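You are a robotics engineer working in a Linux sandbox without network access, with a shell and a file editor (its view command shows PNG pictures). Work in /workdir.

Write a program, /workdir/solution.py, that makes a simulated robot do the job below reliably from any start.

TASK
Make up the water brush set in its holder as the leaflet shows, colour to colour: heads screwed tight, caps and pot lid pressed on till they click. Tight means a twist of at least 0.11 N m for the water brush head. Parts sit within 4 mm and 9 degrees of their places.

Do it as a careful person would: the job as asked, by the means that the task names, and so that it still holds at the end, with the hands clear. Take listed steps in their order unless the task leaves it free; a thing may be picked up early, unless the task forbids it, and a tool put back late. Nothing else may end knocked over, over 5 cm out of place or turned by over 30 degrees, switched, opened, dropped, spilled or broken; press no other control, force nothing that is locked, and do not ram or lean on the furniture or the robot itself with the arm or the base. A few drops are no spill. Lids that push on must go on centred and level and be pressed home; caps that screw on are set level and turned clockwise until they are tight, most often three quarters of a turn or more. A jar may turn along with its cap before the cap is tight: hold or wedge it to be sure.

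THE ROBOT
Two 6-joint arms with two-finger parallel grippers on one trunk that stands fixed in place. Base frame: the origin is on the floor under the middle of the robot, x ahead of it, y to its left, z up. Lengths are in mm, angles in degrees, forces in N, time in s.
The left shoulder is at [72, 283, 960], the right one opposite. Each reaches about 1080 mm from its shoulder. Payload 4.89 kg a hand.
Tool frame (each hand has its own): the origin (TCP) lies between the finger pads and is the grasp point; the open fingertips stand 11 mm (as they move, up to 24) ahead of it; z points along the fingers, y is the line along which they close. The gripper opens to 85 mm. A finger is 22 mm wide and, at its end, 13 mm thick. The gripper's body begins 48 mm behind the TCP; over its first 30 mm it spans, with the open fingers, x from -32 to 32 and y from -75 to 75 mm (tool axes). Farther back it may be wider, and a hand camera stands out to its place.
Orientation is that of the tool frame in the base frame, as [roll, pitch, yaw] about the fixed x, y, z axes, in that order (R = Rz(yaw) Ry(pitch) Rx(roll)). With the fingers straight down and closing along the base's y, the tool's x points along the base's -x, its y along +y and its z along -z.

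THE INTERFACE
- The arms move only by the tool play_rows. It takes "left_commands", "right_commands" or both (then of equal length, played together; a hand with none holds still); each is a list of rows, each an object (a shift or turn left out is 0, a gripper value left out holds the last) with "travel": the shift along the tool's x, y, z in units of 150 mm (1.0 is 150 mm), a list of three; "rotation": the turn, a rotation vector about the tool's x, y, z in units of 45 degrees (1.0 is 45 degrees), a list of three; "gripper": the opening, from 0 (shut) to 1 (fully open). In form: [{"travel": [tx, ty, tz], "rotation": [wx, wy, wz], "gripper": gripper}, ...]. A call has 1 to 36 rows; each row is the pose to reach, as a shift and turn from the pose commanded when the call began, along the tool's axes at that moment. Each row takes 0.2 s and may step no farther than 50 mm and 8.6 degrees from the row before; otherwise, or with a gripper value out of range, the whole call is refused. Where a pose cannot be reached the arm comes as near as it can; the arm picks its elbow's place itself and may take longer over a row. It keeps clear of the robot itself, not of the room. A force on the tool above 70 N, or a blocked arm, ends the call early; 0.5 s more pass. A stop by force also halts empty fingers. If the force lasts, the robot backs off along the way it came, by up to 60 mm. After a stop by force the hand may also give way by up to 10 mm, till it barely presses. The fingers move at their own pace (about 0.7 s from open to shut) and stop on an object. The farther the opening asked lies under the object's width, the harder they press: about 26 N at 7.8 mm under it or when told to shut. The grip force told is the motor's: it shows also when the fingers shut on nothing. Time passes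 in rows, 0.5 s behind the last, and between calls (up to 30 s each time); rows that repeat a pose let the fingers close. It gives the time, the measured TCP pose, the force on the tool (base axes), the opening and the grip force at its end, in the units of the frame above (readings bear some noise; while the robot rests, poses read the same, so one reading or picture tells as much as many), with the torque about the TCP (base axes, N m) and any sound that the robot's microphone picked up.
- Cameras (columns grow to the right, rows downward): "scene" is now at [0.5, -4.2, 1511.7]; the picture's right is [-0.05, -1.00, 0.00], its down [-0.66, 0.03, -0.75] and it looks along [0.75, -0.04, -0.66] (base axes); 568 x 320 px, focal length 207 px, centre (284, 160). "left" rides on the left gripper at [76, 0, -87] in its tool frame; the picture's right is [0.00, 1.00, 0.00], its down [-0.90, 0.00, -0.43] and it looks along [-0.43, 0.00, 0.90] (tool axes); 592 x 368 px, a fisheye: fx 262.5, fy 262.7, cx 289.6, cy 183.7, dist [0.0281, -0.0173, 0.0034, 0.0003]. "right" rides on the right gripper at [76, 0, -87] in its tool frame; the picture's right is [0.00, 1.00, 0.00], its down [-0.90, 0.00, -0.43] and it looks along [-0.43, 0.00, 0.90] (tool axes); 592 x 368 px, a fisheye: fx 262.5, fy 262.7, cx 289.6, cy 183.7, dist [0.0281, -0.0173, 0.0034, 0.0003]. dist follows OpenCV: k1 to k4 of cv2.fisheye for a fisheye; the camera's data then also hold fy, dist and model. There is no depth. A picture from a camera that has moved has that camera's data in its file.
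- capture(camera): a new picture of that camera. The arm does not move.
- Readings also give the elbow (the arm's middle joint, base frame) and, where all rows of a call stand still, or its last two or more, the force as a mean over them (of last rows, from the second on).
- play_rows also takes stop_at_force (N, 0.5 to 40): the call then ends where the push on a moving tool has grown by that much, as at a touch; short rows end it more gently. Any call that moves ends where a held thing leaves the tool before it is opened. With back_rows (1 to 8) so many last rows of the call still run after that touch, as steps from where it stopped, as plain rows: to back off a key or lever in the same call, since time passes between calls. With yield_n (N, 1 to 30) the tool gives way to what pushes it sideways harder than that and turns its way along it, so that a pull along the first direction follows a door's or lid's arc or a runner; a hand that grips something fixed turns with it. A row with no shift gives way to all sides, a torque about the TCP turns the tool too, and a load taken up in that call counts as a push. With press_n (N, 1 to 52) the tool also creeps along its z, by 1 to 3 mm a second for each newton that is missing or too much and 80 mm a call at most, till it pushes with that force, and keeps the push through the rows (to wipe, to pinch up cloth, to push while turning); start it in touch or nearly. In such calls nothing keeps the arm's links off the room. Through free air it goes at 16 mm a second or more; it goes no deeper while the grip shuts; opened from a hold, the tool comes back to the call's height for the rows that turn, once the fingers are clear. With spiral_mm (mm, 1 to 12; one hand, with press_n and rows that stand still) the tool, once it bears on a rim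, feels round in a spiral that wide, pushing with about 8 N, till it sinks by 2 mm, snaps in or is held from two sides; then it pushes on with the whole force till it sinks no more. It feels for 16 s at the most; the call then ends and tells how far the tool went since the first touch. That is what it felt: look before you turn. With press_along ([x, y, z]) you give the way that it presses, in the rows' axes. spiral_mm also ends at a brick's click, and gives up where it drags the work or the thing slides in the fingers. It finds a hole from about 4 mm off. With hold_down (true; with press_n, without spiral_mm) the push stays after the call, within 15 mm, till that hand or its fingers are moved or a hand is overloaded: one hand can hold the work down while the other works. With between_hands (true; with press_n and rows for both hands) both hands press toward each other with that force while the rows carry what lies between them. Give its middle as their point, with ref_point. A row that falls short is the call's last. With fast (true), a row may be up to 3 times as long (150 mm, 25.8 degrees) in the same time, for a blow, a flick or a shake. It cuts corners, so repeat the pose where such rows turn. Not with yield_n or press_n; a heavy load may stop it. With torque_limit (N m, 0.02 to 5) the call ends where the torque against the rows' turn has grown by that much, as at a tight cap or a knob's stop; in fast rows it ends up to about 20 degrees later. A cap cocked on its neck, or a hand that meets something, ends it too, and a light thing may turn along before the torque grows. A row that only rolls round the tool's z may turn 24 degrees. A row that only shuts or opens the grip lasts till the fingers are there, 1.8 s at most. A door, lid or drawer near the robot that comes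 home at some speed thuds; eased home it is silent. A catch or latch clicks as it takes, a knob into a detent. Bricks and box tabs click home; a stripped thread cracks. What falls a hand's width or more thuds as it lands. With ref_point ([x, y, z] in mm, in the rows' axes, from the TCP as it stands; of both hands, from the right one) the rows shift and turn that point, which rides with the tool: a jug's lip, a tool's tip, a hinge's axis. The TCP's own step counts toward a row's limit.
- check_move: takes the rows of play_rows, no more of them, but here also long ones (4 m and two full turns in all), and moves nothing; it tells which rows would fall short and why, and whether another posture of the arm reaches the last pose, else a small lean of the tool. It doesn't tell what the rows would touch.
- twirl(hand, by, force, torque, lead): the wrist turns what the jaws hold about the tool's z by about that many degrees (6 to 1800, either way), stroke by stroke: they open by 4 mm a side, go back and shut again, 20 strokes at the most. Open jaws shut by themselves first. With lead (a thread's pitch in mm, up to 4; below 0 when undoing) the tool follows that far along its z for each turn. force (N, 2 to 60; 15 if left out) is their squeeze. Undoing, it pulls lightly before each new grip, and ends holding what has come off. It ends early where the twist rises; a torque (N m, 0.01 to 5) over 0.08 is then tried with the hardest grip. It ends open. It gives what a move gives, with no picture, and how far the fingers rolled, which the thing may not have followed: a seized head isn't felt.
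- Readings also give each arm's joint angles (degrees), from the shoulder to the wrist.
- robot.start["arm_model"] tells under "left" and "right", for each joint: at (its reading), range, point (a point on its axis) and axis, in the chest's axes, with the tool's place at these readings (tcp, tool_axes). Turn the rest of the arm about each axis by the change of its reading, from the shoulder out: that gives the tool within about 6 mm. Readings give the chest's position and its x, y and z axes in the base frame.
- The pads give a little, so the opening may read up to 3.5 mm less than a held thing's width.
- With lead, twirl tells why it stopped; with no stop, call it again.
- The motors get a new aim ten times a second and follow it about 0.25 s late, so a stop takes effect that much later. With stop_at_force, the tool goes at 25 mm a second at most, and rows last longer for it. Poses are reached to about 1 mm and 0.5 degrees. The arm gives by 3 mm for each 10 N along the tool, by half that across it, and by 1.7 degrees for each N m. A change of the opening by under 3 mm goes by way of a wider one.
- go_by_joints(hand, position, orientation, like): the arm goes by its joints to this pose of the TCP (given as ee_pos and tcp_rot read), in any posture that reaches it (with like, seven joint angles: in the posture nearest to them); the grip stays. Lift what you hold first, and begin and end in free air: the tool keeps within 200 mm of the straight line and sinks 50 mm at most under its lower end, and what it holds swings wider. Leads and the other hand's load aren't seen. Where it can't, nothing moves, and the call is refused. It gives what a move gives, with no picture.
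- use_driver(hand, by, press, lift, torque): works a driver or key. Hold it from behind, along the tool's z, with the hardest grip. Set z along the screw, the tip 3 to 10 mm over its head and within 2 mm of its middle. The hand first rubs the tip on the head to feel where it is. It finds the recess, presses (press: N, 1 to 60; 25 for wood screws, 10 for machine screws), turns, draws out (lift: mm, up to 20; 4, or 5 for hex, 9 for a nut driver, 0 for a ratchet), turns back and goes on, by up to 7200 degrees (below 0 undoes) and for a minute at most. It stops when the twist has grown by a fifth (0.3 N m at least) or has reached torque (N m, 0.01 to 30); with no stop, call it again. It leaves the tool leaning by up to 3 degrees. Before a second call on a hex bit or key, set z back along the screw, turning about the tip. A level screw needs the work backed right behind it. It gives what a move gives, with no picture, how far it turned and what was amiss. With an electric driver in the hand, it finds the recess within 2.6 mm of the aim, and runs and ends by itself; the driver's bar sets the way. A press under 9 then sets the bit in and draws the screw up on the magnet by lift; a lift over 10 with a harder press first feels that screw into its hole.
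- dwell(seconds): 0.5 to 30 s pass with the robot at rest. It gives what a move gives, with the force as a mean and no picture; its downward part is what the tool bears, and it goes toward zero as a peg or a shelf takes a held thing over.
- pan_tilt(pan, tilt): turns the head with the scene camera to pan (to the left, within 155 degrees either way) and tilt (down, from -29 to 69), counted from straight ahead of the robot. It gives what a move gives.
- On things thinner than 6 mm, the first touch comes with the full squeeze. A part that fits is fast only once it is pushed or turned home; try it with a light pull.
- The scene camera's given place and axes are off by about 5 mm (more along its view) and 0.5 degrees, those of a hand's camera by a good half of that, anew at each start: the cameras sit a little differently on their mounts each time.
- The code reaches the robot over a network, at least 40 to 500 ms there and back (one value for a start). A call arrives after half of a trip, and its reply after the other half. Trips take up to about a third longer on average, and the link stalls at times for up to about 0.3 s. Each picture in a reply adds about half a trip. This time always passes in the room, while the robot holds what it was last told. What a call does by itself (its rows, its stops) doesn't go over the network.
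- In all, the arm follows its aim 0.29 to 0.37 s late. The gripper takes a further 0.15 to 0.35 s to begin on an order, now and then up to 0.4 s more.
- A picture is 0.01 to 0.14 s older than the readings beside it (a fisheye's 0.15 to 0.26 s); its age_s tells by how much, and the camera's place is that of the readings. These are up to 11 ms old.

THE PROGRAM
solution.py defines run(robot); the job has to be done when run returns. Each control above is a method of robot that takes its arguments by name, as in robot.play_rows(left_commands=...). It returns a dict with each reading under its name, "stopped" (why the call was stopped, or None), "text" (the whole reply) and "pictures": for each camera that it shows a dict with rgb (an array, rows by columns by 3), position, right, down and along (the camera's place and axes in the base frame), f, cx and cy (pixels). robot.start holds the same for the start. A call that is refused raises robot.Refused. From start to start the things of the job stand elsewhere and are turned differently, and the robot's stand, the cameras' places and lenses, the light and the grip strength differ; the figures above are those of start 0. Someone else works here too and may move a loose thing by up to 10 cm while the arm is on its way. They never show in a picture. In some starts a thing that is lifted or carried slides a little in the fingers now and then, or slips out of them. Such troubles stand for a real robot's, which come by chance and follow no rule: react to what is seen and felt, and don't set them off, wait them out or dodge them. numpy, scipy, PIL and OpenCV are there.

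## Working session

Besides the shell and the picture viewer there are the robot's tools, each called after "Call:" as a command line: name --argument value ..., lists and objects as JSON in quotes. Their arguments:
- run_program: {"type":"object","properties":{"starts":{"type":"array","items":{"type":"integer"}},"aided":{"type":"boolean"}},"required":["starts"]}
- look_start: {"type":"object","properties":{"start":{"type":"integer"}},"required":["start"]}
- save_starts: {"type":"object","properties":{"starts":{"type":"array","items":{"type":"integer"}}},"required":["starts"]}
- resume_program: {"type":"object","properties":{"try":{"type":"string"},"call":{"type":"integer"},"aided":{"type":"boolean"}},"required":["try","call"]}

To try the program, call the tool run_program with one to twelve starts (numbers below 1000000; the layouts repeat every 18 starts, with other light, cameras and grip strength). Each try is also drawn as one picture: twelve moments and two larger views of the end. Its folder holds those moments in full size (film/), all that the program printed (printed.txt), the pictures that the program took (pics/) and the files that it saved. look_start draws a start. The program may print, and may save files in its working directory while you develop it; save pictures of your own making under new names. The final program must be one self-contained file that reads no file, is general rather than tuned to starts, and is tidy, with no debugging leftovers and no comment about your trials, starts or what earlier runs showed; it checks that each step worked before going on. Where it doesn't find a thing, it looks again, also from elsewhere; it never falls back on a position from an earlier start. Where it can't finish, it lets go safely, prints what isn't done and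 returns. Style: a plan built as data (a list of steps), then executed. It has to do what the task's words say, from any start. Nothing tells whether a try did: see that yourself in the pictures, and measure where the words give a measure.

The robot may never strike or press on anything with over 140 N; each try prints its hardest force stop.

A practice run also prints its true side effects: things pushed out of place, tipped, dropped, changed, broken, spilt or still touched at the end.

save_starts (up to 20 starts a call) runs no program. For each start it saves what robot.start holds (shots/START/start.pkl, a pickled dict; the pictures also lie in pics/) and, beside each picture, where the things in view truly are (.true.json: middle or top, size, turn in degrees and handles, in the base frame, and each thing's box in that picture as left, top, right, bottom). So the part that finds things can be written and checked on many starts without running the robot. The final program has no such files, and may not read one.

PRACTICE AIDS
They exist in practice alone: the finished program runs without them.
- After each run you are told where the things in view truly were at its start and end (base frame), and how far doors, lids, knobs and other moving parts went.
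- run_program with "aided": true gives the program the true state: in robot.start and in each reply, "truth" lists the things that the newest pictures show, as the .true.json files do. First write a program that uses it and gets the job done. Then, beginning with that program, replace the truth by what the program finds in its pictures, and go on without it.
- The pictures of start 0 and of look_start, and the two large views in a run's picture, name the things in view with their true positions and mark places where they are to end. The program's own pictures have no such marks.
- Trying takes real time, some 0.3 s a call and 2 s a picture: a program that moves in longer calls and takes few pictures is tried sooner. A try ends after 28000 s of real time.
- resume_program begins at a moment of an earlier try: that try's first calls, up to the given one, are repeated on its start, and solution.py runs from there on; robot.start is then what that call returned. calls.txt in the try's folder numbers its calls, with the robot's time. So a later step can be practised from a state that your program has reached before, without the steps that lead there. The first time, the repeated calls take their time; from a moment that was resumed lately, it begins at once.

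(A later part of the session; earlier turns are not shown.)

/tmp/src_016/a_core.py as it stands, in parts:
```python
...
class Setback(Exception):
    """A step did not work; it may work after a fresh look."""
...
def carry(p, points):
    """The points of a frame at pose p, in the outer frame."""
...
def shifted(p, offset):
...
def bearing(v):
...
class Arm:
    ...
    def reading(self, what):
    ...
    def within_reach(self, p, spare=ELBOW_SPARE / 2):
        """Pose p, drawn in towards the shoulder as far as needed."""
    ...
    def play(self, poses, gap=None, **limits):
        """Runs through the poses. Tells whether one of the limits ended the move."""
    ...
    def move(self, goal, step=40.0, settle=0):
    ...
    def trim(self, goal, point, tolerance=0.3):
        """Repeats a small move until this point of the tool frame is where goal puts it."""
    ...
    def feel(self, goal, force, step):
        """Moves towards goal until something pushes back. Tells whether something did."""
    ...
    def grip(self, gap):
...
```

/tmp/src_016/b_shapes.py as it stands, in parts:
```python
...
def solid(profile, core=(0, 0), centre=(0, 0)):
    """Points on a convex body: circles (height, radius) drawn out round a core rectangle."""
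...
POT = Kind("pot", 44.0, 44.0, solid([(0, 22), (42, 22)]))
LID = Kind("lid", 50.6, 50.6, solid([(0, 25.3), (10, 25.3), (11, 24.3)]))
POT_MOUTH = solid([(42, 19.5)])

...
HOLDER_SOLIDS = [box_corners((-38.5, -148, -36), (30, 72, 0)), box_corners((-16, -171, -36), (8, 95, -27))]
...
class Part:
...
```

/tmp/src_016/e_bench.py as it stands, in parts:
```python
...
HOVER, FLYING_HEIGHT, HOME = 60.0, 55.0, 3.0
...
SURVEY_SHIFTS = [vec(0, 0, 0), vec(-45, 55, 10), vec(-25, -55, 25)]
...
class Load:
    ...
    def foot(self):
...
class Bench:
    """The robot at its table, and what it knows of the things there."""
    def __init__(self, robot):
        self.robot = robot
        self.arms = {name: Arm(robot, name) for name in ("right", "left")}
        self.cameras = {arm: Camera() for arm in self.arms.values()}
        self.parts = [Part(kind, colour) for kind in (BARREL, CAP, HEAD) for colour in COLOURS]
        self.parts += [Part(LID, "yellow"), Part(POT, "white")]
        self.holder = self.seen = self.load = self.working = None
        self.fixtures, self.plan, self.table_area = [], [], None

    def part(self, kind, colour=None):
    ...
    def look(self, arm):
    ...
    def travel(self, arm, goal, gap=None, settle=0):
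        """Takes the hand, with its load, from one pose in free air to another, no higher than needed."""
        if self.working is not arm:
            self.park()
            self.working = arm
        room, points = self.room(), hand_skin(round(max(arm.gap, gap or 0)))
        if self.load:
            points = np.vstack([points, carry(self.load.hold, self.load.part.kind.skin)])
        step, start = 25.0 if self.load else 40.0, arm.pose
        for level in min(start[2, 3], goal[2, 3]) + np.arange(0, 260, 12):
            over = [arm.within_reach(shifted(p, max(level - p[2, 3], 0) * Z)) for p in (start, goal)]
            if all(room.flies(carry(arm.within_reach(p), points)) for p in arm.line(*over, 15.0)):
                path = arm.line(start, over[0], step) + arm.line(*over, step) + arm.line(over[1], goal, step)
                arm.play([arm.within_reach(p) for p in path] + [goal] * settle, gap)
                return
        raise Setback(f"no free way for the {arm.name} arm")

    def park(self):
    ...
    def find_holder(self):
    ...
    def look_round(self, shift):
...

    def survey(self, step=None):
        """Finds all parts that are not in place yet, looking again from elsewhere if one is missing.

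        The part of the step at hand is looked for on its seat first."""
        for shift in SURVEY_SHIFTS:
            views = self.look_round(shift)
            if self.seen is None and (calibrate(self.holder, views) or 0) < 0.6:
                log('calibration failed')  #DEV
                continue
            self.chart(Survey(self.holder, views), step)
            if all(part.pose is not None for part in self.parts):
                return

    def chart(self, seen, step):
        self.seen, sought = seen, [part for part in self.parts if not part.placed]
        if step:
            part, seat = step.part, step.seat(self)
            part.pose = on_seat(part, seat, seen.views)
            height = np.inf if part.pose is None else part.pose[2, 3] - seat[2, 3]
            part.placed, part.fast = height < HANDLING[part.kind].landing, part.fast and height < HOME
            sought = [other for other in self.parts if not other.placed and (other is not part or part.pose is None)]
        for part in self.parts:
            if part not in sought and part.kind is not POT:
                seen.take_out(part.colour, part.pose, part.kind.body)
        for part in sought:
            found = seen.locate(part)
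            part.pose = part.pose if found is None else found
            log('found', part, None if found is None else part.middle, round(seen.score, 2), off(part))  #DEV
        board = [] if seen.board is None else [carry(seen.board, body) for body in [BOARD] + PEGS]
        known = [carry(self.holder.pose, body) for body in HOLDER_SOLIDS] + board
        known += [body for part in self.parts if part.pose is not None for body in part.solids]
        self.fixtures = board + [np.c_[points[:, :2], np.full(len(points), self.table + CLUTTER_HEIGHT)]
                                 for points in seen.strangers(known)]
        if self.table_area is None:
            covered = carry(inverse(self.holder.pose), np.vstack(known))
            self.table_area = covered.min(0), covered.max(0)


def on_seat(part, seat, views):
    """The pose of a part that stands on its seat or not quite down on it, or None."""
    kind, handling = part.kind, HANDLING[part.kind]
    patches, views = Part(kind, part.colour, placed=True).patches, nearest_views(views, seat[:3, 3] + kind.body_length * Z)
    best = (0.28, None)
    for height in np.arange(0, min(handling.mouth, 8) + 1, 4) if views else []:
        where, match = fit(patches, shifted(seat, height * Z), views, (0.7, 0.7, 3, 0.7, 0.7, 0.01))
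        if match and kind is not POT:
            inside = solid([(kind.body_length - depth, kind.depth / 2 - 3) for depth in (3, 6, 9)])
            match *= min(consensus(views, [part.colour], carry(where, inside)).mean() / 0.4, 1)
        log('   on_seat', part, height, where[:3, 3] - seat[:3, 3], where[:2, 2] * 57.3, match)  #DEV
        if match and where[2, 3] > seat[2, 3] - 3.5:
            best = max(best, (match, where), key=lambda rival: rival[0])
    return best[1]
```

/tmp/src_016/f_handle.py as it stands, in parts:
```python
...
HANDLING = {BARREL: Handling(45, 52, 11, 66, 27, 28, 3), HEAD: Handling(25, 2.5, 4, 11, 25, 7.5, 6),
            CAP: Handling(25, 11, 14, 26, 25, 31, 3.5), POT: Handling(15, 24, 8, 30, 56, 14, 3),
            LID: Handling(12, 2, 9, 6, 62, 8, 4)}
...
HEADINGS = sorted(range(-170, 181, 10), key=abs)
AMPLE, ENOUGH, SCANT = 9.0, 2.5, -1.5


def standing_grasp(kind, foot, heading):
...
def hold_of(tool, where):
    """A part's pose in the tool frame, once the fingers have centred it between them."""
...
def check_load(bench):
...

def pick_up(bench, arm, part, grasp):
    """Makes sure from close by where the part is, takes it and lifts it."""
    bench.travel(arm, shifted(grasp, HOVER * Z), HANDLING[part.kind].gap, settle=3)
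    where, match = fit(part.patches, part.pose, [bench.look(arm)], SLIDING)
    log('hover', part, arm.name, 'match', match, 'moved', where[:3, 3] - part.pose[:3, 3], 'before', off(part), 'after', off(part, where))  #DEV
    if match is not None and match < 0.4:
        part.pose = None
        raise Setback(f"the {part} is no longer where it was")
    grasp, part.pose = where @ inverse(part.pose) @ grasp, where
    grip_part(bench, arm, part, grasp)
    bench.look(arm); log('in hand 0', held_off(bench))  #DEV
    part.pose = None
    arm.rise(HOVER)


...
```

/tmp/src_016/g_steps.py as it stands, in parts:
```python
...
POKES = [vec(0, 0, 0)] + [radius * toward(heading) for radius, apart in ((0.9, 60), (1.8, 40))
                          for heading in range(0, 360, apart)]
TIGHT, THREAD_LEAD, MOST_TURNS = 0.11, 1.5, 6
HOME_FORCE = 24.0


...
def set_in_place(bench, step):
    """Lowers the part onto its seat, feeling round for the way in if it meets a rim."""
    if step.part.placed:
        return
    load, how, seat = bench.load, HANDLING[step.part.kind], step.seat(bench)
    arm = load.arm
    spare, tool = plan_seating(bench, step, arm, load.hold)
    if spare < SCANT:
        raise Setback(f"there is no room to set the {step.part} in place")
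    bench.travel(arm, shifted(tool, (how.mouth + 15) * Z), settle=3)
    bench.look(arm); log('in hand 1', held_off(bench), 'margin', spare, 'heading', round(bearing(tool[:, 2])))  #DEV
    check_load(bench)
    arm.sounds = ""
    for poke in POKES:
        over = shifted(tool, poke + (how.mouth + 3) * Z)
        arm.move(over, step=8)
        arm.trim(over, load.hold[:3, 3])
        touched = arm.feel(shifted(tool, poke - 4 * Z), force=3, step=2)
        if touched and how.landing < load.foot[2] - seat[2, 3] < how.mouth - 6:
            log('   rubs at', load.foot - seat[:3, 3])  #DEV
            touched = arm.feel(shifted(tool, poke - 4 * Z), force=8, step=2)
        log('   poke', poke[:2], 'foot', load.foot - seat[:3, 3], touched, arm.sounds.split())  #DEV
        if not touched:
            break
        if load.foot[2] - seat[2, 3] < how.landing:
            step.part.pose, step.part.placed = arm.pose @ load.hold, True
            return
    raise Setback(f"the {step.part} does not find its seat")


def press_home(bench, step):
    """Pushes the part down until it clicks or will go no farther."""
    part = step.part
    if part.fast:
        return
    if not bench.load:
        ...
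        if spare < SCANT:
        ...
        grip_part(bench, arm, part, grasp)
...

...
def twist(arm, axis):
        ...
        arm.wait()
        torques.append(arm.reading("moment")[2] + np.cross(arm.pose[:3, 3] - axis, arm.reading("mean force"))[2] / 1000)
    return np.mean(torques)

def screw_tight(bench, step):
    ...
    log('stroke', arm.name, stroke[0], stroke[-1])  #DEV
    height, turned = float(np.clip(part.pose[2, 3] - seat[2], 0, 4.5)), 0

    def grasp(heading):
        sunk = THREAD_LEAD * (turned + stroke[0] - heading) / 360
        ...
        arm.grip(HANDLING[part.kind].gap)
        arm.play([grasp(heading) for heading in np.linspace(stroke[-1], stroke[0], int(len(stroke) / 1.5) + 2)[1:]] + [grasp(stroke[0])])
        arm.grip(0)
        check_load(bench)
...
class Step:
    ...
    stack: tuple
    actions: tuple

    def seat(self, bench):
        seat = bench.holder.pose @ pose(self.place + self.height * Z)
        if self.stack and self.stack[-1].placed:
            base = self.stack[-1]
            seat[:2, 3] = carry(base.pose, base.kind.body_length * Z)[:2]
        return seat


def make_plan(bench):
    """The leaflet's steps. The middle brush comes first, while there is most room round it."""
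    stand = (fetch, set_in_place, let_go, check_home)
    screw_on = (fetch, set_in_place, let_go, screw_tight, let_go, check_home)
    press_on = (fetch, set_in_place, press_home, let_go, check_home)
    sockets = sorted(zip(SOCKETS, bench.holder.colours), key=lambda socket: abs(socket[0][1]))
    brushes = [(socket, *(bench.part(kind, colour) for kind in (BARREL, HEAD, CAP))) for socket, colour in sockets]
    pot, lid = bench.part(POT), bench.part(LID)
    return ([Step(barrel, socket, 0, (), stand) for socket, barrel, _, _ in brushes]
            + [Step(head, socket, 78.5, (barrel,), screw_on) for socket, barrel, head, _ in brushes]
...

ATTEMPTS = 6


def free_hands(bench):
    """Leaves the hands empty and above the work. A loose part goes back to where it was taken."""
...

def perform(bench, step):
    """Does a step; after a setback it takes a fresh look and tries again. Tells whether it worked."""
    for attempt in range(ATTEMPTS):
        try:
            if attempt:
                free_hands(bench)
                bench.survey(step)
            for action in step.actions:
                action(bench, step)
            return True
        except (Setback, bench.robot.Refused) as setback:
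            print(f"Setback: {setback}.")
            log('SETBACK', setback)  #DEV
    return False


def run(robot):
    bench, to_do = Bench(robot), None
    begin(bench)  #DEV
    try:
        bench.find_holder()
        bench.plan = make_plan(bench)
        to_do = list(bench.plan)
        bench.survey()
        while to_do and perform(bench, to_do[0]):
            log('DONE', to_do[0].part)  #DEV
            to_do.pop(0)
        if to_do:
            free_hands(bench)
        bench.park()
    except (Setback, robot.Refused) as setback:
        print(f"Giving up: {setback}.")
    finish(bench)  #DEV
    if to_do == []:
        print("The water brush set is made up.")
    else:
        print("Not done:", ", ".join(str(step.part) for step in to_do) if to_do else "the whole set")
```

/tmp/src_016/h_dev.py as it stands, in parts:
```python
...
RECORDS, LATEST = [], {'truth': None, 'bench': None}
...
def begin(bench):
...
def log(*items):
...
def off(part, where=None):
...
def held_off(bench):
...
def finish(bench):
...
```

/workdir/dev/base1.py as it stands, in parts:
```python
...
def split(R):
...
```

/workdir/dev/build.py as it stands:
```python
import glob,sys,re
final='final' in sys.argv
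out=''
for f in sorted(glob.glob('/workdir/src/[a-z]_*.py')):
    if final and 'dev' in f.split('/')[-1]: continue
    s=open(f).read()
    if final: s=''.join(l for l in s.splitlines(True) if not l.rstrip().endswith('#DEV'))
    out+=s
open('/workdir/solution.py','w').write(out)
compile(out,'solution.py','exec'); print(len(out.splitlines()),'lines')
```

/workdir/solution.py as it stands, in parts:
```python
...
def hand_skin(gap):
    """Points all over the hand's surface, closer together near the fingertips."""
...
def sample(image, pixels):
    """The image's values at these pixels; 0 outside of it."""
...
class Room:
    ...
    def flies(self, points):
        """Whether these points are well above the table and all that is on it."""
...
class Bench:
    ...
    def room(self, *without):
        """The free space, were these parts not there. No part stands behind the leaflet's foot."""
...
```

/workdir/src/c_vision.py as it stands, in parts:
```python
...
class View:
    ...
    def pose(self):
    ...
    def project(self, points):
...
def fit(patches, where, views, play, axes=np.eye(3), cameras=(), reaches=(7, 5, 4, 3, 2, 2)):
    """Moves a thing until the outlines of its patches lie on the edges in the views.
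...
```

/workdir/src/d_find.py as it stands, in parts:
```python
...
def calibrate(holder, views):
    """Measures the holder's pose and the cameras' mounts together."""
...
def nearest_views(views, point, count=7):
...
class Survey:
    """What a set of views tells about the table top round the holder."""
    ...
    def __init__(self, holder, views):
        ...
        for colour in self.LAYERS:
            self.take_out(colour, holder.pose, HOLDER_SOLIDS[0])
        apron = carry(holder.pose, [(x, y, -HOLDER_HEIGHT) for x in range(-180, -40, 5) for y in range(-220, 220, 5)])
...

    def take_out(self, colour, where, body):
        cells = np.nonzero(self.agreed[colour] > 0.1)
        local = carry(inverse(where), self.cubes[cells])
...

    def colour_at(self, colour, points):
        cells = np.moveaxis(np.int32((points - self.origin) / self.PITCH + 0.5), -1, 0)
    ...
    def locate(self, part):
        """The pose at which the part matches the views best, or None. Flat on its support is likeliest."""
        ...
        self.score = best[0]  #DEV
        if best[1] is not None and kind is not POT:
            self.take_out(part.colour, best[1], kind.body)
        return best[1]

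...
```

```bash
cd /workdir; python - <<'E'
def sub(f,a,b):
    s=open(f).read(); assert s.count(a)==1,(f,a,s.count(a)); open(f,'w').write(s.replace(a,b))
def between(f,a,b,new):
    s=open(f).read(); i=s.index(a); j=len(s) if b is None else s.index(b,i); open(f,'w').write(s[:i]+new+s[j:])
sub('src/b_shapes.py','solid([(0, 25.3), (10, 25.3), (11, 24.3)])','solid([(0, 25.5), (10, 25.5), (11, 24.5)])')
sub('src/b_shapes.py','solid([(42, 19.5)])','solid([(42, 19.1)])')
e='src/e_bench.py'
between(e,'    def survey(self','        board = []','''    def survey(self):
        """Finds all parts, looking again from elsewhere if one is missing."""
        for shift in SURVEY_SHIFTS:
            self.seen = None
            views = self.look_round(shift)
            self.calibrated = self.calibrated or (calibrate(self.holder, views) or 0) > 0.6
            if self.calibrated:
                self.seen = Survey(self.holder, views)
                self.chart_parts()
                self.chart_fixtures()
                if all(part.pose is not None for part in self.parts):
                    return
        if not self.calibrated:
            raise Setback("the holder's place is unclear")

    def chart_parts(self):
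        """A part that has been handled is looked for on its seat first, unless another one covers it."""
        covered = [part for step in self.plan if step.part.placed for part in step.stack]
        handled = [step for step in self.plan if step.begun and step.part not in covered]
        for step in handled:
            step.part.pose = on_seat(step.part, step.seat(self), self.seen.views)
        seated = covered + [step.part for step in handled if step.part.pose is not None]
        for part in seated:
            self.seen.take_out(part)
        for part in self.parts:
            if part not in seated:
                part.placed = False
                found = self.seen.locate(part)
                part.pose = part.pose if found is None else found
                log('found', part, None if found is None else part.middle, round(self.seen.score, 2), off(part))  #DEV
        for step in handled:
            step.review(self)

    def chart_fixtures(self):
        seen = self.seen
''')
sub(e,'''        self.fixtures, self.plan, self.table_area = [], [], None
''','''        self.fixtures, self.plan, self.table_area, self.calibrated = [], [], None, False
''')
sub(e,'''    kind, handling = part.kind, HANDLING[part.kind]
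    patches, views = Part(kind, part.colour, placed=True).patches, nearest_views(views, seat[:3, 3] + kind.body_length * Z)
    best = (0.28, None)
    for height in np.arange(0, min(handling.mouth, 8) + 1, 4) if views else []:
''','''    kind, best = part.kind, (0.28, None)
    patches = Part(kind, part.colour, placed=True).patches
    views = nearest_views(views, seat[:3, 3] + kind.body_length * Z)
    for height in (0, 4, 8) if views else ():
''')
sub(e,'''                arm.play([arm.within_reach(p) for p in path] + [goal] * settle, gap)
''','''                sabotage(self, arm, path)  #DEV
                arm.play([arm.within_reach(p) for p in path] + [goal] * settle, gap)
''')
d='src/d_find.py'
sub(d,'self.take_out(colour, holder.pose, HOLDER_SOLIDS[0])','self.erase(colour, holder.pose, HOLDER_SOLIDS[0])')
sub(d,'''    def take_out(self, colour, where, body):
''','''    def erase(self, colour, where, body):
''')
sub(d,'''    def colour_at(self''','''    def take_out(self, part, where=None):
        """Keeps a part's colour from being taken for another part's."""
        if part.kind is not POT:
            self.erase(part.colour, part.pose if where is None else where, part.kind.body)

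    def colour_at(self''')
sub(d,'''        if best[1] is not None and kind is not POT:
            self.take_out(part.colour, best[1], kind.body)
''','''        if best[1] is not None:
            self.take_out(part, best[1])
''')
f='src/f_handle.py'
sub(f,'''def pick_up(''','''def check_hold(bench):
    """Looks whether the load has slid in the fingers."""
    load, view = bench.load, bench.look(bench.load.arm)
    expected, ends = view.tool @ load.hold, [0 * Z, load.part.kind.body_length * Z]
    where, _ = fit(load.part.patches, expected, [view], IN_FINGERS, view.tool[:3, :3], reaches=(14, 9, 6, 4, 3, 2, 2))
    slide = np.abs(view.project(carry(where, ends)) - view.project(carry(expected, ends))).max()
    log('in hand 1', held_off(bench), 'slide', slide, 'match', _)  #DEV
    if slide > SLIDE_PIXELS:
        load.hold = hold_of(view.tool, where)
        raise Setback(f"the {load.part} has slid in the fingers")


def pick_up(''')
sub(f,'''    bench.look(arm); log('in hand 0', held_off(bench))  #DEV
''','')
sub(f,'''AMPLE, ENOUGH, SCANT = 9.0, 2.5, -1.5
''','''AMPLE, ENOUGH, SCANT = 9.0, 2.5, -1.5
IN_FINGERS, SLIDE_PIXELS = (2, 0.3, 2, 0.01, 3, 0.01), 3.2
''')
g='src/g_steps.py'
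between(g,"    bench.look(arm); log('in hand 1'",'def press_home','''    log('above seat, margin', spare, 'heading', round(bearing(tool[:, 2])))  #DEV
    check_load(bench)
    if step.setbacks < PATIENCE // 2:
        check_hold(bench)
    arm.sounds = ""
    for poke in POKES:
        over, under = shifted(tool, poke + (how.mouth + 3) * Z), shifted(tool, poke - 4.5 * Z)
        arm.move(over, step=8)
        arm.trim(over, load.hold[:3, 3])
        arm.feel(under, force=3, step=1.2)
        if how.landing < load.foot[2] - seat[2, 3] < how.mouth - 6:
            log('   rubs at', load.foot - seat[:3, 3])  #DEV
            arm.feel(under, force=8, step=1.2)
        height = load.foot[2] - seat[2, 3]
        log('   poke', poke[:2], 'foot', load.foot - seat[:3, 3], arm.sounds.split())  #DEV
        if height < -HOME:
            break
        if height < how.landing:
            step.part.pose, step.part.placed = arm.pose @ load.hold, True
            return
    raise Setback(f"the {step.part} does not find its seat")


''')
sub(g,'''        torques.append(arm.reading("moment")[2] + np.cross(arm.pose[:3, 3] - axis, arm.reading("mean force"))[2] / 1000)
''','''        lever = (arm.pose[:3, 3] - axis) / 1000
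        torques.append(arm.reading("moment")[2] + np.cross(lever, arm.reading("mean force"))[2])
    log('      torques', np.array(torques) * 100, 'force', arm.reading('mean force'), 'moment', arm.reading('moment'), true_turns(arm, axis))  #DEV
''')
sub(g,'''        arm.play([grasp(heading) for heading in np.linspace(stroke[-1], stroke[0], int(len(stroke) / 1.5) + 2)[1:]] + [grasp(stroke[0])])
''','''        arm.play([grasp(heading) for heading in way_back])
''')
sub(g,'''    height, turned = float(np.clip(part.pose[2, 3] - seat[2], 0, 4.5)), 0
''','''    height, turned = float(np.clip(part.pose[2, 3] - seat[2], 0, 4.5)), 0
    way_back = [*np.linspace(stroke[-1], stroke[0], int(len(stroke) / 1.5) + 2)[1:], stroke[0]]
''')
sub(g,'''    actions: tuple

''','''    actions: tuple
    begun: bool = False
    setbacks: int = 0

    @property
    def done(self):
        return self.part.placed and (self.part.fast or not self.stack)

''')
sub(g,'''        return seat


def make_plan''','''        return seat

    def review(self, bench):
        """Takes over from the part's pose, as seen afresh, how far the step has got."""
        part = self.part
        miss = np.full(3, np.inf) if part.pose is None else part.pose[:3, 3] - self.seat(bench)[:3, 3]
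        part.placed = np.hypot(*miss[:2]) < 4 and abs(miss[2]) < HANDLING[part.kind].landing and part.upright
        part.fast = part.fast and part.placed and miss[2] < HOME
        log('review', part, miss, part.placed, part.fast)  #DEV


def make_plan''')
between(g,'ATTEMPTS = 6','def free_hands','')
sub(g,'''HOME_FORCE = 24.0
''','''HOME_FORCE = 30.0
PATIENCE = 8
''')
between(g,'def perform(',None,'''def perform(bench, step):
    """Goes through a step's actions. Tells whether they all worked."""
    step.begun = True
    try:
        for action in step.actions:
            action(bench, step)
    except (Setback, bench.robot.Refused) as setback:
        print(f"Setback: {setback}.")
        log('SETBACK', setback)  #DEV
        step.setbacks += 1
        return False
    log('DONE', step.part)  #DEV
    return True


def carry_out(bench):
    """Works through the plan. A fresh look follows each setback, and a last one the last step."""
    for _ in range(3 * PATIENCE):
        try:
            free_hands(bench)
            bench.survey()
        except (Setback, bench.robot.Refused) as setback:
            print(f"Setback: {setback}.")
            log('SETBACK', setback)  #DEV
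            continue
        to_do = [step for step in bench.plan if not step.done]
        if not to_do or to_do[0].setbacks >= PATIENCE:
            return
        for step in to_do:
            if not perform(bench, step):
                break


def run(robot):
    bench = Bench(robot)
    begin(bench)  #DEV
    try:
        bench.find_holder()
        bench.plan = make_plan(bench)
        carry_out(bench)
        free_hands(bench)
        bench.park()
    except (Setback, robot.Refused) as setback:
        print(f"Giving up: {setback}.")
    finish(bench)  #DEV
    undone = [str(step.part) for step in bench.plan if not step.done] if bench.plan else ["the whole set"]
    print(f"Not done: {', '.join(undone)}." if undone else "The water brush set is made up.")
''')
open('src/h_dev.py','a').write('''

def true_turns(arm, axis):
    T = arm.robot.capture(camera=arm.name).get('truth') or []
    return [(t['name'][-4:], t['yaw'], t['tilt']) for t in T if 'water brush' in t['name'] and np.hypot(*(np.array(t['centre'][:2]) - axis[:2])) < 8]


DROPS = []


def sabotage(bench, arm, path):
    import random
    L = bench.load
    if L and L.part.kind.name in DROPS and random.random() < 0.6:
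        DROPS.remove(L.part.kind.name)
        n = random.randint(1, len(path))
        arm.play([arm.within_reach(p) for p in path[:n]])
        log('DROPPING', L.part, 'foot', L.foot)
        arm.grip(arm.gap + 8); arm.grip(0)
        raise Setback('dropped on purpose')
''')
E
sed -n '/^def free_hands/,/^def perform/p' src/g_steps.py
```

```text
def free_hands(bench):
    """Leaves the hands empty and above the work. A loose part goes back to where it was taken."""
    arm, load = bench.working, bench.load
    if load and not load.part.placed and abs(arm.gap - load.part.kind.width) < 6:
        try:
            arm.rise(HOVER / 2)
            return put_down(bench, load.source)
        except Setback as setback:
            print(f"Could not put the {load.part} back: {setback}.")
    bench.load = None
    if arm:
        arm.grip(arm.gap + 9)
        arm.rise(HOVER)


def perform(bench, step):
```

```bash
cd /workdir; python - <<'E'
def sub(f,a,b):
    s=open(f).read(); assert s.count(a)==1,(f,a,s.count(a)); open(f,'w').write(s.replace(a,b))
sub('src/g_steps.py','''    if arm:
        arm.grip(arm.gap + 9)''','''    if load or arm and not bench.room().flies(carry(arm.pose, hand_skin(round(arm.gap)))):
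        arm.grip(arm.gap + 9)''')
sub('src/h_dev.py',"T = arm.robot.capture(camera=arm.name).get('truth') or []","LATEST['bench'].look(arm); T = LATEST['truth'] or []")
sub('src/h_dev.py',"DROPS = []","import random\nDROPS = random.sample(['head', 'head', 'cap', 'lid', 'pot'], 2)")
E
python dev/build.py; python -m pyflakes solution.py 2>/dev/null | head
```

```text
1568 lines
```

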